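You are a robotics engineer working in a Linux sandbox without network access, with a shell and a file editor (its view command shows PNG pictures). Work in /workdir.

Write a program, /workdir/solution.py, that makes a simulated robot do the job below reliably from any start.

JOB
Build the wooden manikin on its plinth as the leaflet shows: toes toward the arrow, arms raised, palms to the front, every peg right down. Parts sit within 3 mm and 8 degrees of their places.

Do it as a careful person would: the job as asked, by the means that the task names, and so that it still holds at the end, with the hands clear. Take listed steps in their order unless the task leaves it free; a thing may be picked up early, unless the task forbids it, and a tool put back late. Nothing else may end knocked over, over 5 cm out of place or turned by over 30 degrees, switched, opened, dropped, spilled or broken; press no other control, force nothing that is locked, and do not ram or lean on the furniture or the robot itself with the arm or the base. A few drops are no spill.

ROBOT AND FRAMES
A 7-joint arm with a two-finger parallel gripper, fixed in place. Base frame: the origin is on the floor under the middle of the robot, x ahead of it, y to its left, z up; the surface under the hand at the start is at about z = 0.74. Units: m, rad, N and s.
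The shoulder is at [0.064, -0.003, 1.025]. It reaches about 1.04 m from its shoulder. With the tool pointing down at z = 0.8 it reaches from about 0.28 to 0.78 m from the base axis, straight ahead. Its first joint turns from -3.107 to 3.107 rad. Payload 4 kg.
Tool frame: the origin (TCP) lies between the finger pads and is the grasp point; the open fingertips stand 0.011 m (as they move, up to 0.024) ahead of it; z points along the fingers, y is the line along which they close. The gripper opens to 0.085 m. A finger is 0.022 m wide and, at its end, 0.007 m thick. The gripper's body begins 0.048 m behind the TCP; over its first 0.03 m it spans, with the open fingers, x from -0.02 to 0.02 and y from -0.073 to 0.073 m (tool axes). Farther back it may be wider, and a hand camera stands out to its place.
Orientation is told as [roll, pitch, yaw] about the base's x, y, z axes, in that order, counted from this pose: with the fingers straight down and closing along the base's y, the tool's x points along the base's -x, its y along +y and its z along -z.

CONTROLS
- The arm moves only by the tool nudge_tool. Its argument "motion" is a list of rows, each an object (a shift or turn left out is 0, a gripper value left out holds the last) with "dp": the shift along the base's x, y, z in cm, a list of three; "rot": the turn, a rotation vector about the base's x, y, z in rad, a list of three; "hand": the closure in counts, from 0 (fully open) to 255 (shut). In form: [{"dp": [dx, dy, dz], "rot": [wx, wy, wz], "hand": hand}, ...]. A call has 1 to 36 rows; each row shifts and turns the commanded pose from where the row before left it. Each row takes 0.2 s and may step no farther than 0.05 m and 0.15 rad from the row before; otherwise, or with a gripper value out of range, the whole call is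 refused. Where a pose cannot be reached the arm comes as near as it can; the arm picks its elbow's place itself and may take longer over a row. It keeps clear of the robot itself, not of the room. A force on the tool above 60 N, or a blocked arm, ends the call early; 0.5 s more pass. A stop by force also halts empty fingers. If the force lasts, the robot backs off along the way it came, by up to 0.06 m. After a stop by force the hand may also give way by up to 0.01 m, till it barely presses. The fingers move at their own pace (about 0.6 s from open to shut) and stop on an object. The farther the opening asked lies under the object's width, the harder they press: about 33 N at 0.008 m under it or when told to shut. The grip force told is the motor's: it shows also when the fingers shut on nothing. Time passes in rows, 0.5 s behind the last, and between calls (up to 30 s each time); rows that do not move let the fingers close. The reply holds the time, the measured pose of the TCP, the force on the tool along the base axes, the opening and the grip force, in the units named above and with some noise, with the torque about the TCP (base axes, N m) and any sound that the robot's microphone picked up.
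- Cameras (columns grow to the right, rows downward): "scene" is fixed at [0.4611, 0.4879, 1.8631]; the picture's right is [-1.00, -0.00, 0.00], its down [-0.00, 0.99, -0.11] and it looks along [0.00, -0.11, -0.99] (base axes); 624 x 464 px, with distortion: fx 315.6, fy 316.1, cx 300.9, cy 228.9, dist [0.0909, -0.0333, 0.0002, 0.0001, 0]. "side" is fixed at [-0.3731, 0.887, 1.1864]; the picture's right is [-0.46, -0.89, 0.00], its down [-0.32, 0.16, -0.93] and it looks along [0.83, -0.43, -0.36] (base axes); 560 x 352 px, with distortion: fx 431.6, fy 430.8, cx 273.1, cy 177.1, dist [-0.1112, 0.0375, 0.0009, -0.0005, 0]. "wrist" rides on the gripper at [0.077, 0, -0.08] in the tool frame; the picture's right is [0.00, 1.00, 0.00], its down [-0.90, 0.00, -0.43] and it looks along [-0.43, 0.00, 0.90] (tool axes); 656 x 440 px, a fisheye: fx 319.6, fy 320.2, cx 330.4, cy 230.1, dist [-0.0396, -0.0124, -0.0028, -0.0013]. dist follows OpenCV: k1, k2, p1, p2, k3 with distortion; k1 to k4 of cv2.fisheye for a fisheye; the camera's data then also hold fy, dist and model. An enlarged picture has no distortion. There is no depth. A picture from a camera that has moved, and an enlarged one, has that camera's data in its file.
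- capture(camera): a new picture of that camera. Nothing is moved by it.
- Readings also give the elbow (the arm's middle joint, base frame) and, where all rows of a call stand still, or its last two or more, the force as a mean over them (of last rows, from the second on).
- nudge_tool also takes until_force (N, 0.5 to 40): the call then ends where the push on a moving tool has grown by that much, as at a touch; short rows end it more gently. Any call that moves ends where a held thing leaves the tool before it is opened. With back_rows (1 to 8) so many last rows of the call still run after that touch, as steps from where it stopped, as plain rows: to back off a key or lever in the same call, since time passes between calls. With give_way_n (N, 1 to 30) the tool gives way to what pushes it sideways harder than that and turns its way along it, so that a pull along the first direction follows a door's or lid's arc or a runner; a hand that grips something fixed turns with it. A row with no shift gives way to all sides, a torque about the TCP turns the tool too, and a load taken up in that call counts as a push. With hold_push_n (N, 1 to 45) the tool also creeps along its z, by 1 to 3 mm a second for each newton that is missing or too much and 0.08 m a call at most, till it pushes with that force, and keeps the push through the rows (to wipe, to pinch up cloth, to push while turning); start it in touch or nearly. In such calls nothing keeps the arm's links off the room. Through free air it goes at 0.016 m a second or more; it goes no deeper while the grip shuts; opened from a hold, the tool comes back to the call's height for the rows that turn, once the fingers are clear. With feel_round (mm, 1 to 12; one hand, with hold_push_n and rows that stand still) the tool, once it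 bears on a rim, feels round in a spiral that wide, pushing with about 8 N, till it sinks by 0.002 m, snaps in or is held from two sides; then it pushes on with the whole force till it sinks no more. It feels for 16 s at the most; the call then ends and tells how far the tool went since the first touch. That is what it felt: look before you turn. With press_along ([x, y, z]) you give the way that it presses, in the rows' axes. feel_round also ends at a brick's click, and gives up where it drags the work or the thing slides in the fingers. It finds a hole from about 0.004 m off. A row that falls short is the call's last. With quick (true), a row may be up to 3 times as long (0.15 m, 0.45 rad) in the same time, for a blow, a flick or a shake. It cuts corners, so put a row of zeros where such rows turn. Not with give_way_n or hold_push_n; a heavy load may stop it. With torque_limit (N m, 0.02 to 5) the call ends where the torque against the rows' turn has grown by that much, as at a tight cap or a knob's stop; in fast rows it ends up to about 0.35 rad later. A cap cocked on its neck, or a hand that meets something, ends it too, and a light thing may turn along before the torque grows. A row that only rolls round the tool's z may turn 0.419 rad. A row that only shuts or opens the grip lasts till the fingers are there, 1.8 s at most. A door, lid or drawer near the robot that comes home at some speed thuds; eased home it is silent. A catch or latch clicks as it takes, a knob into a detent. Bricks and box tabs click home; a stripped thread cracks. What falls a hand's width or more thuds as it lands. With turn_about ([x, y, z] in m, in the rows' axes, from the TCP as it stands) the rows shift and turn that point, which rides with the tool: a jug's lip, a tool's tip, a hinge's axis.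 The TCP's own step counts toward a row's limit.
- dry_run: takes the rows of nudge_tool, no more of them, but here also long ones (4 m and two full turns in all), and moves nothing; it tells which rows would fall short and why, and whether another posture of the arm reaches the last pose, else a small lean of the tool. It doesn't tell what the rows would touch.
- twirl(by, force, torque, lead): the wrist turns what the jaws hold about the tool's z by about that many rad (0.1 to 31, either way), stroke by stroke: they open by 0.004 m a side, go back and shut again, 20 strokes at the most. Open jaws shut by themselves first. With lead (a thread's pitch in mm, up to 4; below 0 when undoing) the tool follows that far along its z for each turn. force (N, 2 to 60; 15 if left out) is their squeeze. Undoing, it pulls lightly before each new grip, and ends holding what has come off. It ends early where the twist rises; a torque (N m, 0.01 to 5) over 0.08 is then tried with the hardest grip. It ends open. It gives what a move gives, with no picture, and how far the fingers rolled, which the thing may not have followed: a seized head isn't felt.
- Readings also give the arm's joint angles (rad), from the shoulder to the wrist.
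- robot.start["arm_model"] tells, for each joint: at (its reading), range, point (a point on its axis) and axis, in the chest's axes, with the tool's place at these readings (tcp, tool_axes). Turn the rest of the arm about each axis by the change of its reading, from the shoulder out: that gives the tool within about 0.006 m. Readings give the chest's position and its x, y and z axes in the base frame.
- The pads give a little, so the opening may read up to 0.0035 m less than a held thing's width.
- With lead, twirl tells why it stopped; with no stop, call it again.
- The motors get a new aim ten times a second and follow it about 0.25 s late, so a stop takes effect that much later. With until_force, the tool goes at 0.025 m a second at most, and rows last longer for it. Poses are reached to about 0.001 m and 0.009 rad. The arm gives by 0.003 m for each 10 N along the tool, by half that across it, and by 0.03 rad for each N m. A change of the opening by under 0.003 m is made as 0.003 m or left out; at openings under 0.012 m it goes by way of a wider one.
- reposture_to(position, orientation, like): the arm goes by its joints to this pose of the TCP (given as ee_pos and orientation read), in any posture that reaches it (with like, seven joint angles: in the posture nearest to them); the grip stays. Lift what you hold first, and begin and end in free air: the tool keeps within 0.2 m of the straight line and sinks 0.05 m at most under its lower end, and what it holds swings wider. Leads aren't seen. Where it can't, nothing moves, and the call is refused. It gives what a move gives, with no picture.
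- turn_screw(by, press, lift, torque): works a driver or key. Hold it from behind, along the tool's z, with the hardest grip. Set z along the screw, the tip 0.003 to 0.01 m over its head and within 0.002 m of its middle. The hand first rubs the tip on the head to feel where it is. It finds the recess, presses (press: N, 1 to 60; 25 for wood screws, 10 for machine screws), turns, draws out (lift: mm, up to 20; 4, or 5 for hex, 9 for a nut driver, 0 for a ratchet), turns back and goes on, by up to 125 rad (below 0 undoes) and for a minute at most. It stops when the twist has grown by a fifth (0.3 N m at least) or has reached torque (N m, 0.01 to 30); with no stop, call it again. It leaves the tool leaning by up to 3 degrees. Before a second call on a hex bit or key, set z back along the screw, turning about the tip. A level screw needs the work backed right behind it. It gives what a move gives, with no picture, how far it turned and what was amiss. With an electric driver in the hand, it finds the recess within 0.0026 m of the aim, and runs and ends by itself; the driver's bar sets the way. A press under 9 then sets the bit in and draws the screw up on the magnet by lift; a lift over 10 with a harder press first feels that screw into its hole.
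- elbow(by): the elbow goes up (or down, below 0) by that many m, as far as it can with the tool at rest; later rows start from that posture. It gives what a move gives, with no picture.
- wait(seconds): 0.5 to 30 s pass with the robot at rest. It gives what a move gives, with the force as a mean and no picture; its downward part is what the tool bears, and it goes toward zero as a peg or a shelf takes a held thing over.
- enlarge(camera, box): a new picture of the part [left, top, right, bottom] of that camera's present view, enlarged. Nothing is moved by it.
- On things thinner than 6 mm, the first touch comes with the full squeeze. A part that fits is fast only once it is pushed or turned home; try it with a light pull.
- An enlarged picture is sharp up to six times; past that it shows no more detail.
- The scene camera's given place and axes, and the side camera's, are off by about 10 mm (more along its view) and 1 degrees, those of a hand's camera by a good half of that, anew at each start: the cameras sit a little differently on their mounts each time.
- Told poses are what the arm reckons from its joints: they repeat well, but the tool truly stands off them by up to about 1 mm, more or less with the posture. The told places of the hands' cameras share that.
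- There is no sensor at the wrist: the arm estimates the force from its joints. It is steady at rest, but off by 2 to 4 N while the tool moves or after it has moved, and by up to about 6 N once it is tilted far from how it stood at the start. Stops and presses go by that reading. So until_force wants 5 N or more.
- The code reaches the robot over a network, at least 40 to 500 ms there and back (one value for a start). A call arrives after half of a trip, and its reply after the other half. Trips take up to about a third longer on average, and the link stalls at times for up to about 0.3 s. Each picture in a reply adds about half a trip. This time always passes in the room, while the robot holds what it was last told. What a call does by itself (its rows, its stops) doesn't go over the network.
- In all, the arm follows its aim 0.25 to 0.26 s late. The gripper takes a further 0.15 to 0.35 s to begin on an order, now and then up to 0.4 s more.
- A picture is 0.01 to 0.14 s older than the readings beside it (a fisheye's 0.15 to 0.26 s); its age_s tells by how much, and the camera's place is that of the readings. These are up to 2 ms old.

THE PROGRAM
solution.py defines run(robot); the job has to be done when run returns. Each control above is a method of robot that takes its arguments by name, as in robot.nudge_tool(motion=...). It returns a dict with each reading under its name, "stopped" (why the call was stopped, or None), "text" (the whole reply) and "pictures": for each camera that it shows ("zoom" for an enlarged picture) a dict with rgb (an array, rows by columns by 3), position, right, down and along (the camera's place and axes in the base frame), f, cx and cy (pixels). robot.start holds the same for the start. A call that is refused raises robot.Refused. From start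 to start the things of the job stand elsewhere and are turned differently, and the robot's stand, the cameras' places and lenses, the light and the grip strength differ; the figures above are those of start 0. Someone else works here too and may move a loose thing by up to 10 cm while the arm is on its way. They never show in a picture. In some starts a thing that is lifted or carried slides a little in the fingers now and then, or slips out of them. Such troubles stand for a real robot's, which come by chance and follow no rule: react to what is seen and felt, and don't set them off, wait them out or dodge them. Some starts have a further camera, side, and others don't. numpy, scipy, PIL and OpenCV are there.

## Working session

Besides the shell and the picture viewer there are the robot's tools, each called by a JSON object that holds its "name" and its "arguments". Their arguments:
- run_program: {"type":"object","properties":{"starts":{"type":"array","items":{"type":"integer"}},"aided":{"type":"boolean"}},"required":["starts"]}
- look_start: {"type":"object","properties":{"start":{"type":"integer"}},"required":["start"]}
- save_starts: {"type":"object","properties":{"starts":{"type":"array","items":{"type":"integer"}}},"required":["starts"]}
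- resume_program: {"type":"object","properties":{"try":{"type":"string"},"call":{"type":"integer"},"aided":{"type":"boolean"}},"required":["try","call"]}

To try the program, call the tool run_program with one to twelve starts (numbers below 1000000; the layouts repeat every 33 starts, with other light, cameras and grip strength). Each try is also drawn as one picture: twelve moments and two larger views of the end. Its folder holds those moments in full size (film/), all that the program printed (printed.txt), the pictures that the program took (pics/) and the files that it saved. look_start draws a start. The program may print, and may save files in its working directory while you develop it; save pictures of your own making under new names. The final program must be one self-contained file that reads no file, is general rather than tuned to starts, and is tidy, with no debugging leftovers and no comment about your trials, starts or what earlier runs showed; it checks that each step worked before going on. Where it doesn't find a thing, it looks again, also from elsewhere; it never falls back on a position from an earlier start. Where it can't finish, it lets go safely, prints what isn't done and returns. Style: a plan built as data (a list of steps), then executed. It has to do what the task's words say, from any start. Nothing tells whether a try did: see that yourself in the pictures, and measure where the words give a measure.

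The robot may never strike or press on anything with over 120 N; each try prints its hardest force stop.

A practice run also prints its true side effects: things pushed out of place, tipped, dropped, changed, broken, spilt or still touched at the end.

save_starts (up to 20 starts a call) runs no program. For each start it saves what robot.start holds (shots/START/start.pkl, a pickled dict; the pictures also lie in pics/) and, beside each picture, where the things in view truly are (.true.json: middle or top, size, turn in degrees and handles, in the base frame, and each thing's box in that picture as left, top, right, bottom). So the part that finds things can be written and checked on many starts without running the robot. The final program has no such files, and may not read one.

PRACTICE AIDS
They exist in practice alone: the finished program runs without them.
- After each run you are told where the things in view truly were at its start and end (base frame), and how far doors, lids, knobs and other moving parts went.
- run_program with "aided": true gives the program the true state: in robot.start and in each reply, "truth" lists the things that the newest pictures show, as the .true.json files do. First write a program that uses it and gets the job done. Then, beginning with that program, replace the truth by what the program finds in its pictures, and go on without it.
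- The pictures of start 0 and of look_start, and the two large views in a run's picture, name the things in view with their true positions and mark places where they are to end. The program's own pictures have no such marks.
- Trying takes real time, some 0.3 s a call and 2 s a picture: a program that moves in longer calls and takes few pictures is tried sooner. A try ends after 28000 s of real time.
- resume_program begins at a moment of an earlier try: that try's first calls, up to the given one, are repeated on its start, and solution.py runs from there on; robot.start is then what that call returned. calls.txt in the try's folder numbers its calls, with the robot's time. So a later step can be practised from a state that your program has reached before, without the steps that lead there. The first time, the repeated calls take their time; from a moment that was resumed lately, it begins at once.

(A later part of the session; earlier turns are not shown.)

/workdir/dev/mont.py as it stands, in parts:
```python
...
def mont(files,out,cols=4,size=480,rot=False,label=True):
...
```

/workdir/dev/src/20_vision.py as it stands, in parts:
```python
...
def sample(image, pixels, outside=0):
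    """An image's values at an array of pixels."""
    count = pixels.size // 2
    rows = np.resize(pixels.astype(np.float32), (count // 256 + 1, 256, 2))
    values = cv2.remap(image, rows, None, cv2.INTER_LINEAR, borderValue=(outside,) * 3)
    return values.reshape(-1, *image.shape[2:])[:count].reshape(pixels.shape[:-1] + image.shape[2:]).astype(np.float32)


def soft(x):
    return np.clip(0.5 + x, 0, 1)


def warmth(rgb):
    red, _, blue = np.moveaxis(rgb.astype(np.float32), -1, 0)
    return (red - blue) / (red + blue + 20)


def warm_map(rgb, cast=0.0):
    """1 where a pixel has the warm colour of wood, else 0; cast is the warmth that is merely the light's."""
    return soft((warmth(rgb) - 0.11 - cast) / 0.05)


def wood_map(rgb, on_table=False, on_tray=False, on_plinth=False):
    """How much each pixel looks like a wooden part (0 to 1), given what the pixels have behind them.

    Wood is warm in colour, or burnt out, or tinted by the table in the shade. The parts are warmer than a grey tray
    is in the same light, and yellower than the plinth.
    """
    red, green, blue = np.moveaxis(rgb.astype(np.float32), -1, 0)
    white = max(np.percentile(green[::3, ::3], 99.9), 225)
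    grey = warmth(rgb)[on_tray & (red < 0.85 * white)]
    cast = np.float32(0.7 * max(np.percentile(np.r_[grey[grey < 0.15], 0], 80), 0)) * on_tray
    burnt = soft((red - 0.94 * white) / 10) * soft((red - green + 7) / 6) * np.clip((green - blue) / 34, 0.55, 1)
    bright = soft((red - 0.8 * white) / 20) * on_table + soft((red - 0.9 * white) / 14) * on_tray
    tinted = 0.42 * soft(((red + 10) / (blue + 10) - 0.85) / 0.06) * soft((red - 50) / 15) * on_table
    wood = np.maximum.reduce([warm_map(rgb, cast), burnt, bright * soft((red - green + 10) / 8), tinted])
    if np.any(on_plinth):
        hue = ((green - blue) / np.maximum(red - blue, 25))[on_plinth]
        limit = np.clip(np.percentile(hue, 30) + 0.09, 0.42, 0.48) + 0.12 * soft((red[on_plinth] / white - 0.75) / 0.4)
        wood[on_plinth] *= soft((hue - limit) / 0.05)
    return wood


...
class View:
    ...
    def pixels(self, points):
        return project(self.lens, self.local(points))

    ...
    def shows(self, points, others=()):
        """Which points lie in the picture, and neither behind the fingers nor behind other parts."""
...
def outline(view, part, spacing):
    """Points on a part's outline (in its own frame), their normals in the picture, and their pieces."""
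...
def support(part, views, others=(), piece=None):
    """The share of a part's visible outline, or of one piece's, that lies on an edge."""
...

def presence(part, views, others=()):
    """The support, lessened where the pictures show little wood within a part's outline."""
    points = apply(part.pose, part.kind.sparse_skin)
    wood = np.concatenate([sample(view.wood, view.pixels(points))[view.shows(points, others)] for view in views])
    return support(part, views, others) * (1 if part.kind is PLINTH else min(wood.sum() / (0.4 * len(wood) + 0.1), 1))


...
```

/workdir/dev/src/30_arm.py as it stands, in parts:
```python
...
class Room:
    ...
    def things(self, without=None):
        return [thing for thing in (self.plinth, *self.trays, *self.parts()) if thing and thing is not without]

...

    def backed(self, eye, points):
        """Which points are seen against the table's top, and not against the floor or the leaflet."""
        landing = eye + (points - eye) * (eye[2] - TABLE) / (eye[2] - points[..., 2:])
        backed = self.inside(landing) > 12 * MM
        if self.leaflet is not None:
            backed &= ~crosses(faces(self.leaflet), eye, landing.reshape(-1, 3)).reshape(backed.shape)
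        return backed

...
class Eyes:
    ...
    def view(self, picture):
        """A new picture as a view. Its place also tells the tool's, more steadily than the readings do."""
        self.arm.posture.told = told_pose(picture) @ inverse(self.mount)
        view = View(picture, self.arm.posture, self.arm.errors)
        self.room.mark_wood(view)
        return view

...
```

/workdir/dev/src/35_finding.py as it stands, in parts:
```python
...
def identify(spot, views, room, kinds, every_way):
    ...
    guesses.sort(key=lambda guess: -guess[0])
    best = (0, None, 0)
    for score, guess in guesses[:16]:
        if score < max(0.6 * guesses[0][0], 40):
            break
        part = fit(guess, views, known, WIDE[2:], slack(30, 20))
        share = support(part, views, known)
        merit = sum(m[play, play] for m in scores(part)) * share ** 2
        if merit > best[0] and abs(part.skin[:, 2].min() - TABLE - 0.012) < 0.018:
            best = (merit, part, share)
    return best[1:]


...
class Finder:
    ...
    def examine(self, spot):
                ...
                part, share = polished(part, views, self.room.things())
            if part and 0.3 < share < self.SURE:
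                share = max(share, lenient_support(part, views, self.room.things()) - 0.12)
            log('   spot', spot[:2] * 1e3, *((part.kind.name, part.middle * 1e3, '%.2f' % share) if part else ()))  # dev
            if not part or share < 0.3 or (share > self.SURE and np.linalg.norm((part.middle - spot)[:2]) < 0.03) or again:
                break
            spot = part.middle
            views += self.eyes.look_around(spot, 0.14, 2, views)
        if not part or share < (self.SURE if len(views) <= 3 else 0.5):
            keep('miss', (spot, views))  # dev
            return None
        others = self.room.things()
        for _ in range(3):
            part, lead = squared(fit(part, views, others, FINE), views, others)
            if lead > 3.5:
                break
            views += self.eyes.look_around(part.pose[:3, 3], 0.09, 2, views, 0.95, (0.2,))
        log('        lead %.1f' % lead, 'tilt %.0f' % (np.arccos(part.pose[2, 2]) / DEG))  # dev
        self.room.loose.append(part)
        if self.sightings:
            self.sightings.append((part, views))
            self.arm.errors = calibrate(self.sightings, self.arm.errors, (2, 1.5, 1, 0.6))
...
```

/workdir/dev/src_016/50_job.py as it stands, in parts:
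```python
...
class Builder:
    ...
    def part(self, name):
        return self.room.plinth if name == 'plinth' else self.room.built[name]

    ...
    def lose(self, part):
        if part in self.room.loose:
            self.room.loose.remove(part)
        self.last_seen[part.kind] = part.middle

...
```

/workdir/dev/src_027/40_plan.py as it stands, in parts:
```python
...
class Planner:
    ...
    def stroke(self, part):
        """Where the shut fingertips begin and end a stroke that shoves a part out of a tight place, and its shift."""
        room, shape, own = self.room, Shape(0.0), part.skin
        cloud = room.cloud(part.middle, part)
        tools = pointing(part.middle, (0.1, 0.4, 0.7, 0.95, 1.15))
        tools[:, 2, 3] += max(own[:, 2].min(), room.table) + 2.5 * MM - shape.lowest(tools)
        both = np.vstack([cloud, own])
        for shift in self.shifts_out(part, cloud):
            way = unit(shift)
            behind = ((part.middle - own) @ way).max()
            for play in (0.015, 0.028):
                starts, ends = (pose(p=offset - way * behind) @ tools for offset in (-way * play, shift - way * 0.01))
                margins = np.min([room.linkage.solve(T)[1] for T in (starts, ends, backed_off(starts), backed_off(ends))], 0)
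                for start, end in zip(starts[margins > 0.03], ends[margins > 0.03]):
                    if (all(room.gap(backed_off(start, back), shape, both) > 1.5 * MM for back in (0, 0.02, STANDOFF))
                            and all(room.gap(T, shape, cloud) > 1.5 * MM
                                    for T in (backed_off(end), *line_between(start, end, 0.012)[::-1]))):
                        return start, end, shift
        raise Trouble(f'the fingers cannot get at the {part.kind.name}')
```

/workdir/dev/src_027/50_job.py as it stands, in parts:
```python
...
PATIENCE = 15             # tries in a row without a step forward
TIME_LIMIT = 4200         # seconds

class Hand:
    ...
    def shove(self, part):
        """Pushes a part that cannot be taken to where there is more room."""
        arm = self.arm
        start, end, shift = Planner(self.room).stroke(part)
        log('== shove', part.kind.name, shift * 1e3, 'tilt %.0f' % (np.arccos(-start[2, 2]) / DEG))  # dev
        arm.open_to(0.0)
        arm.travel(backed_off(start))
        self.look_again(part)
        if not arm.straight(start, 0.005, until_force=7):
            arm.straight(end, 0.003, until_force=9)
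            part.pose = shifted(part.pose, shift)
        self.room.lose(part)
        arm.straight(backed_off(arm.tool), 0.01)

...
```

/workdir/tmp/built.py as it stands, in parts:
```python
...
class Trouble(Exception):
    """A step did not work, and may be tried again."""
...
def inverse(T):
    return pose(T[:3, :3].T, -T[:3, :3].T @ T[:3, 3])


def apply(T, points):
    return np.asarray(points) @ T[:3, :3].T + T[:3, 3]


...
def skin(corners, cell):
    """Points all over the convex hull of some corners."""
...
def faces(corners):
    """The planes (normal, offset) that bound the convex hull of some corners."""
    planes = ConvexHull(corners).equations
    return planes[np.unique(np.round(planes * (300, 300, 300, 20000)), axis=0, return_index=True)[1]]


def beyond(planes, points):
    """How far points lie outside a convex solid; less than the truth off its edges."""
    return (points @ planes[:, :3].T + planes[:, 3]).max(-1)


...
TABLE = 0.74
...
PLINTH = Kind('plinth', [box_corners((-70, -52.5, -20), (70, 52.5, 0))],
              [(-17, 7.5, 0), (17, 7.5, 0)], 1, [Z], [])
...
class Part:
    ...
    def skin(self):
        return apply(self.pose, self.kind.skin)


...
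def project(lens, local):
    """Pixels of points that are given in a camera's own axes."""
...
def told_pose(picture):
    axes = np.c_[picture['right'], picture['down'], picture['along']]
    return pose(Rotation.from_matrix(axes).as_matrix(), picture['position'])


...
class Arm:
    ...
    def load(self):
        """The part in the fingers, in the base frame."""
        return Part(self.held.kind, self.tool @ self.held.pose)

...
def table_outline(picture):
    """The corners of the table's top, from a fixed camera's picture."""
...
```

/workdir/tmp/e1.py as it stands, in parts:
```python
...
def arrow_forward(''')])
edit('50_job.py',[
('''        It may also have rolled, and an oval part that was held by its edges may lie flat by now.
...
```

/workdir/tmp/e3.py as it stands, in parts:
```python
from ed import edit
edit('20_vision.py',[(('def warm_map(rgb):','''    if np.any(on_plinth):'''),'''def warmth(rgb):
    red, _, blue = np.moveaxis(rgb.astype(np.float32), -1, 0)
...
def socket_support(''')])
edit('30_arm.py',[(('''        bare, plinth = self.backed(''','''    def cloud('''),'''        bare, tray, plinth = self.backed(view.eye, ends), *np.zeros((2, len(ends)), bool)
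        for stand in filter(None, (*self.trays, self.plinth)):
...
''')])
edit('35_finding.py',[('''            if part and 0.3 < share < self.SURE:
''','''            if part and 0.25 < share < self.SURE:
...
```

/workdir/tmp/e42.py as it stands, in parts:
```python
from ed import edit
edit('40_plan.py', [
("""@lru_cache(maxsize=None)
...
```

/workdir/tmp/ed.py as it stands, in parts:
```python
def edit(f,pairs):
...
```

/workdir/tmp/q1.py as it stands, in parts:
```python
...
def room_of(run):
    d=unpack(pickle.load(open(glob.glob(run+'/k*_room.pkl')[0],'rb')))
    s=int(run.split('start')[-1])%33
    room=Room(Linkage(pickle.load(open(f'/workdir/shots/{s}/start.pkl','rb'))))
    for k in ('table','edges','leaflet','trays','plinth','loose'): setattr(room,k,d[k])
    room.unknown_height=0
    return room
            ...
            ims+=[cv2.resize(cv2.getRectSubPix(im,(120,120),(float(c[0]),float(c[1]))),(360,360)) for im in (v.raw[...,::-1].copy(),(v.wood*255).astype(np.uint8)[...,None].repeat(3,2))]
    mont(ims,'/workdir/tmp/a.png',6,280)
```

```bash
cd /workdir/tmp; cat > e.py <<'E'
from ed import *
edit('20_vision.py',[(("    grey = warmth(rgb)[on_tray & (red < 0.85 * white)]","    if np.any(on_plinth):"),'''    reddish = soft((red - green + 10) / 8)
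    burnt = soft((red - 0.94 * white) / 10) * soft((red - green + 7) / 6) * np.clip((green - blue) / 34, 0.55, 1)
    bright = soft((red - 0.8 * white) / 20) * reddish * on_table
    tinted = 0.42 * soft(((red + 10) / (blue + 10) - 0.85) / 0.06) * soft((red - 50) / 15) * on_table
    wood = np.maximum.reduce([warm_map(rgb), burnt, bright, tinted])
    if np.any(on_tray):
        grey = warmth(rgb)[on_tray & (green < 0.92 * white)]
        cast = np.float32(0.6 * max(np.percentile(np.r_[grey[grey < 0.16], 0], 90), 0))
        sunlit = np.maximum(soft((green - 0.96 * white) / 8), soft((green - blue - 38) / 10)) * reddish
        wood[on_tray] = np.maximum(warm_map(rgb, cast), sunlit)[on_tray]
'''),
('''def presence(part, views, others=()):
    """The support, lessened where the pictures show little wood within a part's outline."""
    points = apply(part.pose, part.kind.sparse_skin)
    wood = np.concatenate([sample(view.wood, view.pixels(points))[view.shows(points, others)] for view in views])
    return support(part, views, others) * (1 if part.kind is PLINTH else min(wood.sum() / (0.4 * len(wood) + 0.1), 1))
''','''def woodiness(part, views, others=()):
    """1 where the pictures show enough wood within a part's outline, else less."""
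    points = apply(part.pose, part.kind.sparse_skin)
    wood = np.concatenate([sample(view.wood, view.pixels(points))[view.shows(points, others)] for view in views])
    return 1 if part.kind is PLINTH else min(wood.sum() / (0.4 * len(wood) + 0.1), 1)


def presence(part, views, others=()):
    return support(part, views, others) * woodiness(part, views, others)
''')])
edit('35_finding.py',[
("        if merit > best[0] and abs(part.skin[:, 2].min() - TABLE - 0.012) < 0.018:\n","        if merit > best[0] and room.may_hold(part):\n"),
("        if not part or share < (self.SURE if len(views) <= 3 else 0.5):\n","        others = self.room.things()\n        if not part or share * woodiness(part, views, others) < (self.SURE if len(views) <= 3 else 0.5):\n"),
("            return None\n        others = self.room.things()\n","            return None\n"),
])
edit('30_arm.py',[("    def backed(self, eye, points):",'''    def may_hold(self, part):
        """Whether a loose part could be where it seems to be: at the height of the table or a stand, and not inside one."""
        return abs(part.skin[:, 2].min() - TABLE - 0.012) < 0.018 and all(
            beyond(stand.kind.faces[0] @ inverse(stand.pose), part.middle) > 0 for stand in (self.plinth, *self.trays) if stand)

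    def backed(self, eye, points):''')])
E
python3 e.py; for s in 195 228; do echo == $s; grep 'TROUBLE\|== \|closed\|shove' ../runs/027_start$s/log.txt | sed 's/  */ /g' | awk '/TROUBLE/{print p2; print p1; print; p1=""; p2=""; next}{p2=p1; p1=$0}' | grep . | cut -c1-105; done
```

```text
== 195
 676 == right foot cost 3.17 final w 15.8 tilts 45 45 tcp [ -0. -16.94 28.94]
 699 closed 17.3 for 15.8 [-0.8 -0.9 1. ] 19.0
 743 TROUBLE the right foot cannot be set in as it lies in the fingers
1217 closed 20.5 for 20.8 [ 0.7 -2.4 -0.4] 20.1
1280 == hips cost 0.24 final w 36.0 tilts 15 15 tcp [ 2.88 0. 18.75]
1293 TROUBLE the hips is not where it was
1892 == right forearm cost 0.06 final w 15.0 tilts 15 15 tcp [-0.84 3.12 36.64]
1920 closed 14.7 for 15.0 [-0.9 0.3 0.7] 19.1
1927 TROUBLE the forearm slipped out of the fingers
2626 == left hand cost 3.01 final w 11.4 tilts 30 30 tcp [ 6.25 0. 29.83]
2648 closed 11.5 for 11.4 [ 1.1 -1.1 -0.4] 19.5
2712 TROUBLE the left hand cannot be set in as it lies in the fingers
2907 == left hand cost 14.45 rest 92 w 20.4 tilts 2 2 tcp [ 3.01 20.08 17. ]
2923 closed 20.0 for 20.4 [-0.9 -1.6 2.3] 19.7
2925 TROUBLE the hand slipped out of the fingers
3014 == left hand cost 14.54 rest 92 w 20.4 tilts 2 2 tcp [-3.01 20.08 17. ]
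3032 closed 20.0 for 20.4 [ 0.6 -0.6 3.6] 19.6
3034 TROUBLE the hand slipped out of the fingers
3250 == left hand cost 3.06 final w 11.4 tilts 30 30 tcp [-6.25 0. 29.83]
3273 closed 11.5 for 11.4 [ 1. -0.3 1.5] 19.7
3290 TROUBLE the left hand cannot be set in as it lies in the fingers
3430 == left hand cost 9.47 rest 0 w 20.4 tilts 47 45 tcp [ 3.07 20.49 26.41]
3461 closed 11.2 for 20.4 [ 0.7 -3.8 1.5] 19.7
3464 TROUBLE the fingers did not close on the hand
== 228
1166 closed 36.1 for 36.0 [0.5 0.1 0.8] 28.4
1224 == head cost 0.49 final w 33.0 tilts 15 15 tcp [ 1.48 2.56 43.55]
1235 TROUBLE the head is not where it was
1704 == left forearm cost 1.96 final w 15.0 tilts 16 75 tcp [ 18.58 -10.73 23.62]
1719 closed 14.7 for 15.0 [ 0.2 -1.3 0.1] 28.8
1736 TROUBLE the left forearm cannot be set in as it lies in the fingers
1916 == right hand cost 1.10 final w 11.4 tilts 15 15 tcp [ 3.24 0. 31.07]
1938 closed 11.5 for 11.4 [ 1. -0.3 -0.5] 29.2
2021 TROUBLE the right hand is not in its place
2157 == right hand cost 8.36 rest 93 w 20.4 tilts 3 3 tcp [-3.01 20.08 17. ]
2171 closed 20.0 for 20.4 [ 2.3 -1.4 0.9] 28.8
2172 TROUBLE the hand slipped out of the fingers
2310 == right hand cost 8.76 rest 92 w 20.4 tilts 2 2 tcp [-3.01 20.08 17. ]
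2325 closed 11.3 for 20.4 [ 1.3 -1.1 -0.4] 28.8
2329 TROUBLE the fingers did not close on the hand
2663 == left hand cost 9.64 rest 0 w 20.4 tilts 47 45 tcp [-3.07 20.49 26.41]
2689 closed 11.5 for 20.4 [ 2. -0.7 2.2] 28.8
2692 TROUBLE the fingers did not close on the hand
```

```bash
cd /workdir/tmp; cat ../runs/02[5-7]_start*/log.txt | grep TROUBLE | sed 's/.*TROUBLE //; s/right \|left //' | sort | uniq -c | sort -rn | head -24; for f in ../runs/0{1,2}*_start*/log.txt; do awk -v f=$(basename $(dirname $f)) '/== .* hand cost.* w (19|2[0-9])\./{l=$0; on=1; n=0; next} on&&/closed/{c=$3} on&&/TROUBLE|spot|SITS/{print f, l, "| closed", c, "|", $2,$3,$4,$5,$6,$7; on=0; c=""}' $f; done | sed 's/  */ /g' | cut -c1-170
```

```text
     15 the fingers cannot get at the hand
      8 the hips is not where it was
      5 the upper arm slipped out of the fingers
      5 the thigh slipped out of the fingers
      4 the forearm is not to be found
      4 the foot slipped out of the fingers
      3 the hips slipped out of the fingers
      3 the hand slipped out of the fingers
      3 the forearm slipped out of the fingers
      3 the foot does not find its socket
      3 the foot cannot be set in as it lies in the fingers
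      3 the fingers did not close on the hand
      2 the thigh is not where it was
      2 the thigh is not to be found
      2 the hand is not where it was
      2 the hand is not in its place
      2 the hand cannot be set in as it lies in the fingers
      2 the forearm is not where it was
      2 the forearm is not in its place
      2 the foot is not to be found
      1 the upper arm cannot be set in as it lies in the fingers
      1 the thigh is not in its place
      1 the shin slipped out of the fingers
      1 the head is not where it was
016_start9 1270 == right hand cost 0.36 final w 21.0 tilts 15 15 tcp [ 0. -3.18 28.86] | closed 21.2 | SITS [0.2 0.48 0.04] [-1.31 -0.89
017_start0 1480 == right hand cost 0.36 final w 21.0 tilts 15 15 tcp [ 0. 3.18 28.86] | closed 20.8 | SITS right hand [ 0. 0.09
017_start0 1539 == left hand cost 0.64 final w 21.0 tilts 15 15 tcp [ 0. -3.18 28.86] | closed 20.8 | SITS left hand [ 0.13 -0.13
018_start17 2541 == right hand cost 1.29 final w 21.0 tilts 15 15 tcp [ 0. 3.18 28.86] | closed 21.1 | SITS right hand [-0.03 -0.01 -0.22]
018_start18 1829 == left hand cost 0.73 final w 21.0 tilts 0 0 tcp [ 0. 0. 29.28] | closed 20.5 | SITS left hand [ 0.05 -0.01
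018_start24 2538 == left hand cost 10.54 rest 92 w 21.0 tilts 8 4 tcp [ 0. 21.28 9. ] | closed 20.1 | spot [554.58 14.81] hand [545.22 23.6
024_start101 1680 == right hand cost 0.96 final w 21.0 tilts 15 15 tcp [ 0. 3.18 28.86] | closed 20.5 | SITS right hand [ 0.04 -0.08
024_start107 1573 == right hand cost 1.56 final w 20.4 tilts 15 15 tcp [ 0.47 -3.15 28.89] | closed 20.4 | SITS right hand [-0.16 0.2 -0.22]
024_start109 1843 == right hand cost 1.51 final w 20.4 tilts 15 15 tcp [-0.66 -4.43 33.72] | closed 21.3 | SITS right hand [ 0.06 -0.1
024_start109 1926 == left hand cost 1.70 final w 21.0 tilts 15 15 tcp [ 0. 3.18 28.86] | closed 20.6 | SITS left hand [-0.01 0.07 -0.38]
024_start118 1729 == right hand cost 1.11 final w 21.0 tilts 15 15 tcp [ 0. -3.18 28.86] | closed 20.5 | SITS right hand [0.14 0.2 6.4
025_start153 2201 == left hand cost 2.19 final w 21.0 tilts 15 15 tcp [ 0. 3.18 28.86] | closed 20.9 | SITS left hand [ 0.01 -0.05
025_start155 1852 == right hand cost 2.19 final w 21.0 tilts 15 15 tcp [ 0. 3.18 28.86] | closed 20.3 | SITS right hand [-0.07 0.26 -0.78]
025_start158 1923 == left hand cost 2.13 final w 21.0 tilts 15 15 tcp [ 0. -4.47 33.69] | closed 21.3 | SITS left hand [-0.02 -0.13 -0.36]
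025_start162 1763 == left hand cost 15.12 rest 92 w 20.4 tilts 28 28 tcp [-3.33 22.2 13.27] | closed 20.7 | spot [464.96 300.14] hand [464.65 300.54
025_start162 1837 == left hand cost 9.54 rest 0 w 20.4 tilts 47 45 tcp [-3.07 20.49 26.41] | closed | TROUBLE the hand is not where
025_start163 1591 == right hand cost 2.85 final w 20.4 tilts 30 30 tcp [-0.91 -6.09 27.66] | closed 20.7 | SITS right hand [-0.03 0.06 -0.55]
025_start163 1672 == left hand cost 2.83 final w 20.4 tilts 30 30 tcp [ 0.91 -6.09 27.66] | closed 20.7 | SITS left hand [ 0.01 -0.11
026_start165 1397 == right hand cost 2.19 final w 21.0 tilts 15 15 tcp [ 0. 3.18 28.86] | closed 21.3 | SITS right hand [ 0.09 0.04
026_start165 1456 == left hand cost 2.23 final w 20.4 tilts 15 15 tcp [ 0.47 -3.15 28.89] | closed 21.3 | SITS left hand [-0.01 -0.08 -0.19]
026_start171 1634 == left hand cost 2.19 final w 21.0 tilts 15 15 tcp [ 0. -3.18 28.86] | closed | TROUBLE the hand is not where
026_start171 1731 == left hand cost 5.47 final w 20.4 tilts 47 45 tcp [ 3.07 20.49 26.41] | closed 20.9 | SITS left hand [ 0.03 -0.08
026_start180 2678 == right hand cost 2.19 final w 21.0 tilts 15 15 tcp [ 0. -3.18 28.86] | closed 20.5 | SITS right hand [-0.02 0. -0.05]
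026_start180 2842 == left hand cost 3.64 final w 20.4 tilts 17 75 tcp [-3.16 21.06 15.98] | closed 19.4 | SITS left hand [-0.15 -0.17 -0.02]
026_start189 1705 == right hand cost 10.02 rest 92 w 20.4 tilts 2 2 tcp [ 3.01 20.08 17. ] | closed 20.0 | spot [555.5 14.68] hand [554.57 15.28
026_start189 1761 == right hand cost 5.33 final w 20.4 tilts 47 45 tcp [ 3.07 20.49 26.41] | closed 20.8 | SITS right hand [ 0.14 -0.01
027_start195 2475 == left hand cost 15.06 rest 92 w 20.4 tilts 28 28 tcp [-3.33 22.2 13.27] | closed 21.3 | spot [464.92 300.05] hand [464.9 300.42
027_start195 2556 == left hand cost 9.57 rest 0 w 20.4 tilts 47 45 tcp [-3.07 20.49 26.41] | closed 20.8 | spot [450.23 316.38] hand [450.58 315.8
027_start195 2907 == left hand cost 14.45 rest 92 w 20.4 tilts 2 2 tcp [ 3.01 20.08 17. ] | closed 20.0 | TROUBLE the hand slipped out of
027_start195 3014 == left hand cost 14.54 rest 92 w 20.4 tilts 2 2 tcp [-3.01 20.08 17. ] | closed 20.0 | TROUBLE the hand slipped out of
027_start195 3122 == left hand cost 14.51 rest 92 w 20.4 tilts 2 2 tcp [ 3.01 20.08 17. ] | closed 20.8 | spot [509.78 29.79] hand [510.4 29.63
027_start195 3180 == left hand cost 9.72 rest 0 w 20.4 tilts 47 45 tcp [ 3.07 20.49 26.41] | closed 20.8 | spot [510.03 30.16] hand [510.35 29.76
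027_start195 3430 == left hand cost 9.47 rest 0 w 20.4 tilts 47 45 tcp [ 3.07 20.49 26.41] | closed 11.2 | TROUBLE the fingers did not close
027_start195 3559 == left hand cost 10.06 rest 0 w 20.4 tilts 32 60 tcp [-3.33 22.2 20.73] | closed 19.5 | spot [449.83 314.97] hand [450.32 314.12
027_start216 1452 == left hand cost 1.62 final w 21.0 tilts 0 0 tcp [ 0. 0. 29.28] | closed 20.8 | SITS left hand [ 0.06 -0.06
027_start228 2157 == right hand cost 8.36 rest 93 w 20.4 tilts 3 3 tcp [-3.01 20.08 17. ] | closed 20.0 | TROUBLE the hand slipped out of
027_start228 2249 == right hand cost 8.47 rest 93 w 20.4 tilts 3 3 tcp [-3.01 20.08 17. ] | closed 20.5 | spot [512.82 30. ] hand [514.68
027_start228 2310 == right hand cost 8.76 rest 92 w 20.4 tilts 2 2 tcp [-3.01 20.08 17. ] | closed 11.3 | TROUBLE the fingers did not close
027_start228 2416 == right hand cost 8.73 rest 92 w 20.4 tilts 2 2 tcp [-3.01 20.08 17. ] | closed 21.2 | spot [509.74 30.32] hand [509.25 30.65
027_start228 2477 == right hand cost 3.66 final w 20.4 tilts 17 75 tcp [-3.16 21.06 15.98] | closed 20.0 | SITS right hand [-0.15 0. -0.12]
027_start228 2597 == left hand cost 15.02 rest 92 w 20.4 tilts 28 28 tcp [-3.33 22.2 13.27] | closed 21.2 | spot [464.8 299.56] hand [464.1 299.46
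027_start228 2663 == left hand cost 9.64 rest 0 w 20.4 tilts 47 45 tcp [-3.07 20.49 26.41] | closed 11.5 | TROUBLE the fingers did not close
027_start228 2782 == left hand cost 9.11 rest 0 w 20.4 tilts 47 45 tcp [ 2.81 18.75 26.76] | closed 20.7 | spot [465.03 298.97] hand [466.6 298.68
```

```bash
cd /workdir/tmp; cat > e.py <<'E'
from ed import *
edit('40_plan.py',[("        raise Trouble(f'the fingers cannot get at the {part.kind.name}')\n","        return None\n"),
('''"""Where the shut fingertips begin and end a stroke that shoves a part out of a tight place, and its shift."""''','''"""Where the shut fingertips begin and end a stroke that shoves a part out of a tight place, and its shift; or None."""''')])
edit('50_job.py',[("""        arm = self.arm
        start, end, shift = Planner(self.room).stroke(part)
""","""        arm, stroke = self.arm, Planner(self.room).stroke(part)
        if not stroke:
            self.room.lose(part)
            raise Trouble(f'the fingers cannot get at the {part.kind.name}')
        start, end, shift = stroke
"""),("TIME_LIMIT = 4200 ","TIME_LIMIT = 4200 ")])
E
python3 e.py; cat u.py | head -20; (timeout 900 python3 u.py 13 > m13.txt 2>&1 &)
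```

```text
import os; os.environ['OMP_NUM_THREADS']=os.environ['OPENBLAS_NUM_THREADS']='1'
import sys; sys.path.insert(0,'/workdir/dev')
from mock import *
cv2.setNumThreads(1)
LOG[0]=sys.stdout
robot=Mock(int(sys.argv[1])); run(robot); print(robot.pics,robot.calls,[e for e in robot.events if e[1] not in('gripped','seated')])
```

{"name": "save_starts", "arguments": {"starts": [230,231,232,233,234,235,236,237,238,239,240,241,242,243,244,245,246,247,248,249]}}

```text
shots/230: start.pkl, pics/000_scene.true.json, pics/000_wrist.true.json, pics/000_side.true.json
shots/231: start.pkl, pics/000_scene.true.json, pics/000_wrist.true.json, pics/000_side.true.json
shots/232: start.pkl, pics/000_scene.true.json, pics/000_wrist.true.json, pics/000_side.true.json
shots/233: start.pkl, pics/000_scene.true.json, pics/000_wrist.true.json, pics/000_side.true.json
shots/234: start.pkl, pics/000_scene.true.json, pics/000_wrist.true.json, pics/000_side.true.json
shots/235: start.pkl, pics/000_scene.true.json, pics/000_wrist.true.json, pics/000_side.true.json
shots/236: start.pkl, pics/000_scene.true.json, pics/000_wrist.true.json, pics/000_side.true.json
shots/237: start.pkl, pics/000_scene.true.json, pics/000_wrist.true.json, pics/000_side.true.json
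shots/238: start.pkl, pics/000_scene.true.json, pics/000_wrist.true.json, pics/000_side.true.json
shots/239: start.pkl, pics/000_scene.true.json, pics/000_wrist.true.json, pics/000_side.true.json
shots/240: start.pkl, pics/000_scene.true.json, pics/000_wrist.true.json, pics/000_side.true.json
shots/241: start.pkl, pics/000_scene.true.json, pics/000_wrist.true.json, pics/000_side.true.json
shots/242: start.pkl, pics/000_scene.true.json, pics/000_wrist.true.json, pics/000_side.true.json
shots/243: start.pkl, pics/000_scene.true.json, pics/000_wrist.true.json, pics/000_side.true.json
shots/244: start.pkl, pics/000_scene.true.json, pics/000_wrist.true.json, pics/000_side.true.json
shots/245: start.pkl, pics/000_scene.true.json, pics/000_wrist.true.json, pics/000_side.true.json
shots/246: start.pkl, pics/000_scene.true.json, pics/000_wrist.true.json, pics/000_side.true.json
shots/247: start.pkl, pics/000_scene.true.json, pics/000_wrist.true.json, pics/000_side.true.json
shots/248: start.pkl, pics/000_scene.true.json, pics/000_wrist.true.json, pics/000_side.true.json
shots/249: start.pkl, pics/000_scene.true.json, pics/000_wrist.true.json, pics/000_side.true.json
```

{"name": "save_starts", "arguments": {"starts": [250,251,252,253,254,255,256,257,258,259,260,261,262,263,264,265,266,267,268,269]}}

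```text
shots/250: start.pkl, pics/000_scene.true.json, pics/000_wrist.true.json, pics/000_side.true.json
shots/251: start.pkl, pics/000_scene.true.json, pics/000_wrist.true.json, pics/000_side.true.json
shots/252: start.pkl, pics/000_scene.true.json, pics/000_wrist.true.json, pics/000_side.true.json
shots/253: start.pkl, pics/000_scene.true.json, pics/000_wrist.true.json, pics/000_side.true.json
shots/254: start.pkl, pics/000_scene.true.json, pics/000_wrist.true.json, pics/000_side.true.json
shots/255: start.pkl, pics/000_scene.true.json, pics/000_wrist.true.json, pics/000_side.true.json
shots/256: start.pkl, pics/000_scene.true.json, pics/000_wrist.true.json, pics/000_side.true.json
shots/257: start.pkl, pics/000_scene.true.json, pics/000_wrist.true.json, pics/000_side.true.json
shots/258: start.pkl, pics/000_scene.true.json, pics/000_wrist.true.json, pics/000_side.true.json
shots/259: start.pkl, pics/000_scene.true.json, pics/000_wrist.true.json, pics/000_side.true.json
shots/260: start.pkl, pics/000_scene.true.json, pics/000_wrist.true.json, pics/000_side.true.json
shots/261: start.pkl, pics/000_scene.true.json, pics/000_wrist.true.json, pics/000_side.true.json
shots/262: start.pkl, pics/000_scene.true.json, pics/000_wrist.true.json, pics/000_side.true.json
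shots/263: start.pkl, pics/000_scene.true.json, pics/000_wrist.true.json, pics/000_side.true.json
shots/264: start.pkl, pics/000_scene.true.json, pics/000_wrist.true.json, pics/000_side.true.json
shots/265: start.pkl, pics/000_scene.true.json, pics/000_wrist.true.json, pics/000_side.true.json
shots/266: start.pkl, pics/000_scene.true.json, pics/000_wrist.true.json, pics/000_side.true.json
shots/267: start.pkl, pics/000_scene.true.json, pics/000_wrist.true.json, pics/000_side.true.json
shots/268: start.pkl, pics/000_scene.true.json, pics/000_wrist.true.json, pics/000_side.true.json
shots/269: start.pkl, pics/000_scene.true.json, pics/000_wrist.true.json, pics/000_side.true.json
```

```bash
cd /workdir/tmp; cat > n7.py <<'E'
from q1 import *
ims=[]
for s in range(int(sys.argv[1]),int(sys.argv[2])):
    st=pickle.load(open(f'/workdir/shots/{s}/start.pkl','rb'))
    p=st['pictures']['scene']
    try: c=table_outline(p)
    except Exception as e: print(s,e); continue
    at=project(p,apply(inverse(told_pose(p)),np.c_[c,np.full(4,TABLE)]))
    lo,hi=np.maximum(at.min(0)-10,0).astype(int),(at.max(0)+10).astype(int)
    im=p['rgb'][...,::-1].copy(); cv2.polylines(im,[at.astype(np.int32)],True,(0,0,255),1)
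    im=cv2.resize(im[lo[1]:hi[1],lo[0]:hi[0]],(225,225)); cv2.putText(im,str(s),(5,20),0,.7,(255,0,255),2); ims.append(im)
mont(ims,'/workdir/tmp/a.png',8,225)
E
python3 n7.py 230 270
```

```text
(no output)
```

View /workdir/tmp/a.png

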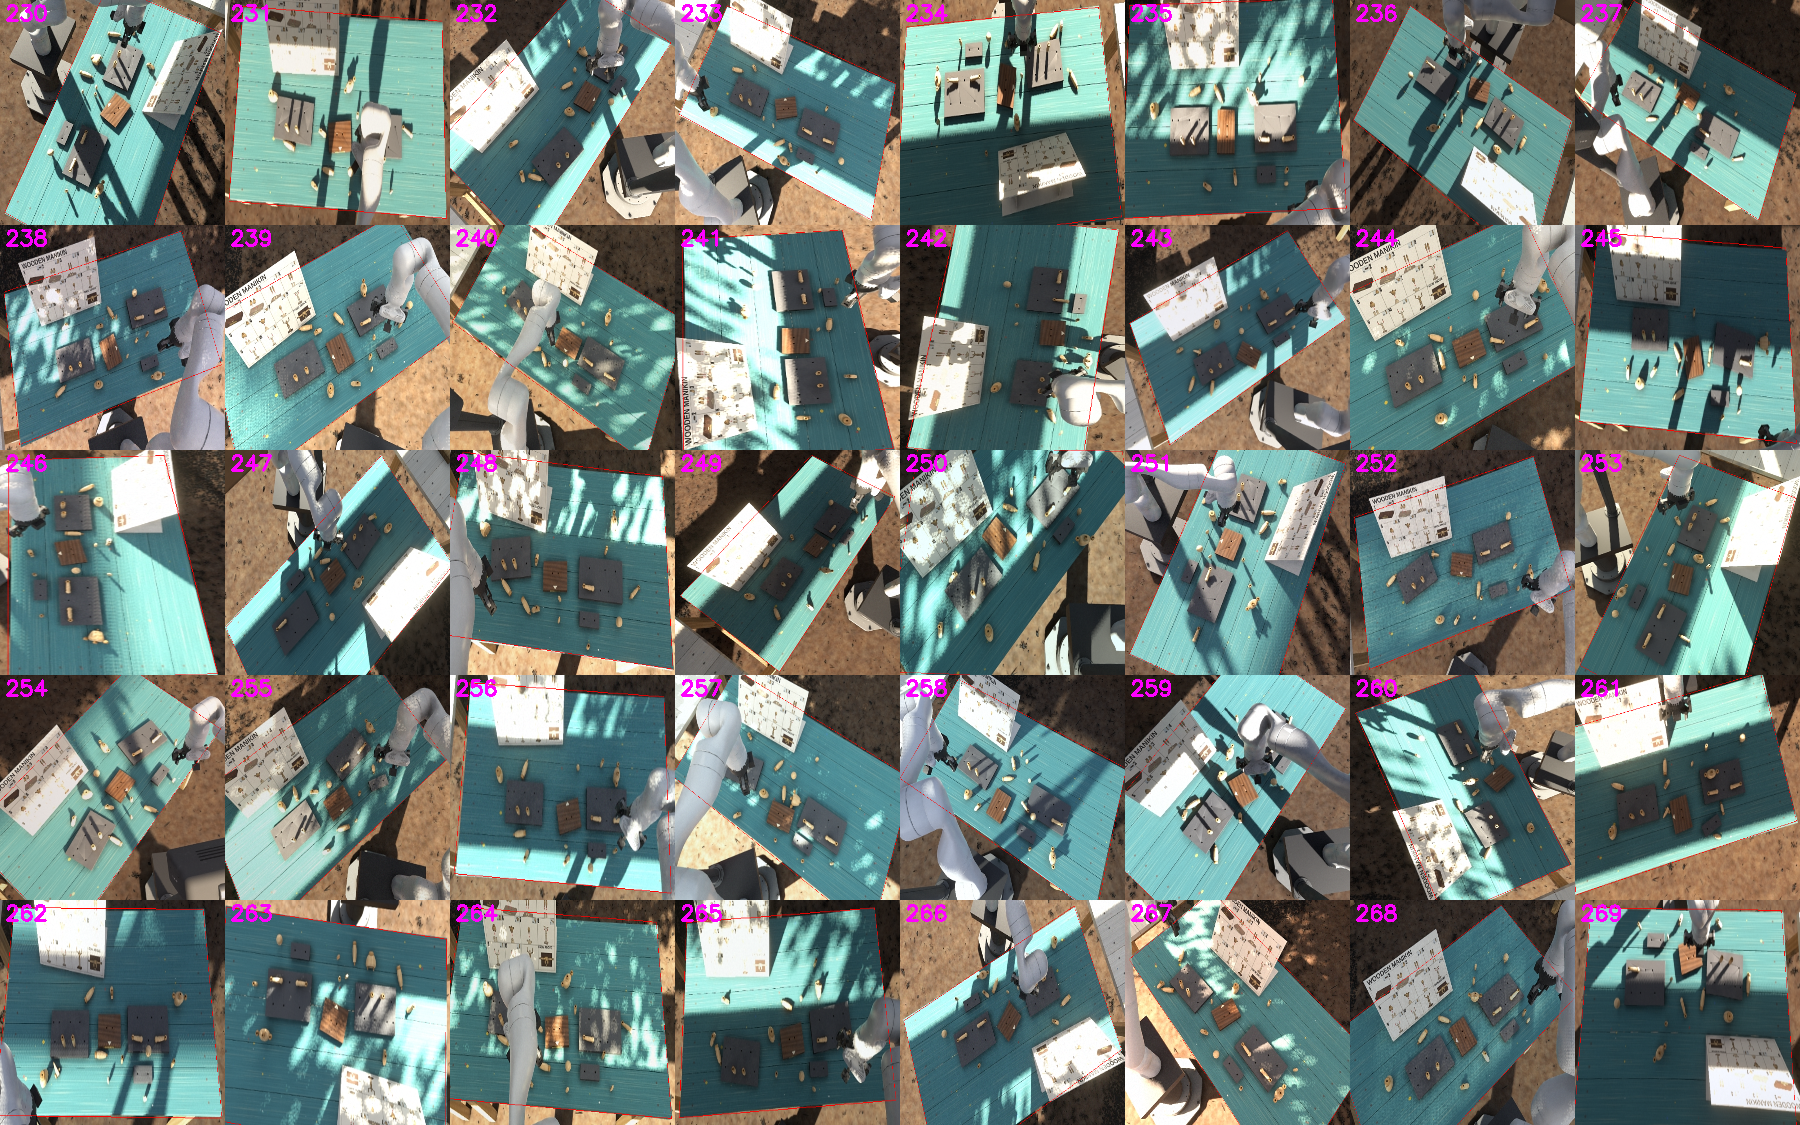

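```bash
cd /workdir; for i in $(seq 50); do grep -q 'END\|Traceback' tmp/m13.txt && break; sleep 8; done; grep 'HIT\|TROUBLE\|END\|Traceback\|arrow' tmp/m13.txt; tail -2 tmp/m13.txt | cut -c1-200; cat dev/src/*.py dev/devhead.py > solution.py; cp -r dev/src dev/src_028; python3 -c "import solution"
```

```text
  61 arrow -0.007299423 2.228563
1057 END [] cpu 294
1057 END [] cpu 294
238 543 [(516, 'put', 'thigh', np.float64(-0.0), 5)]
```

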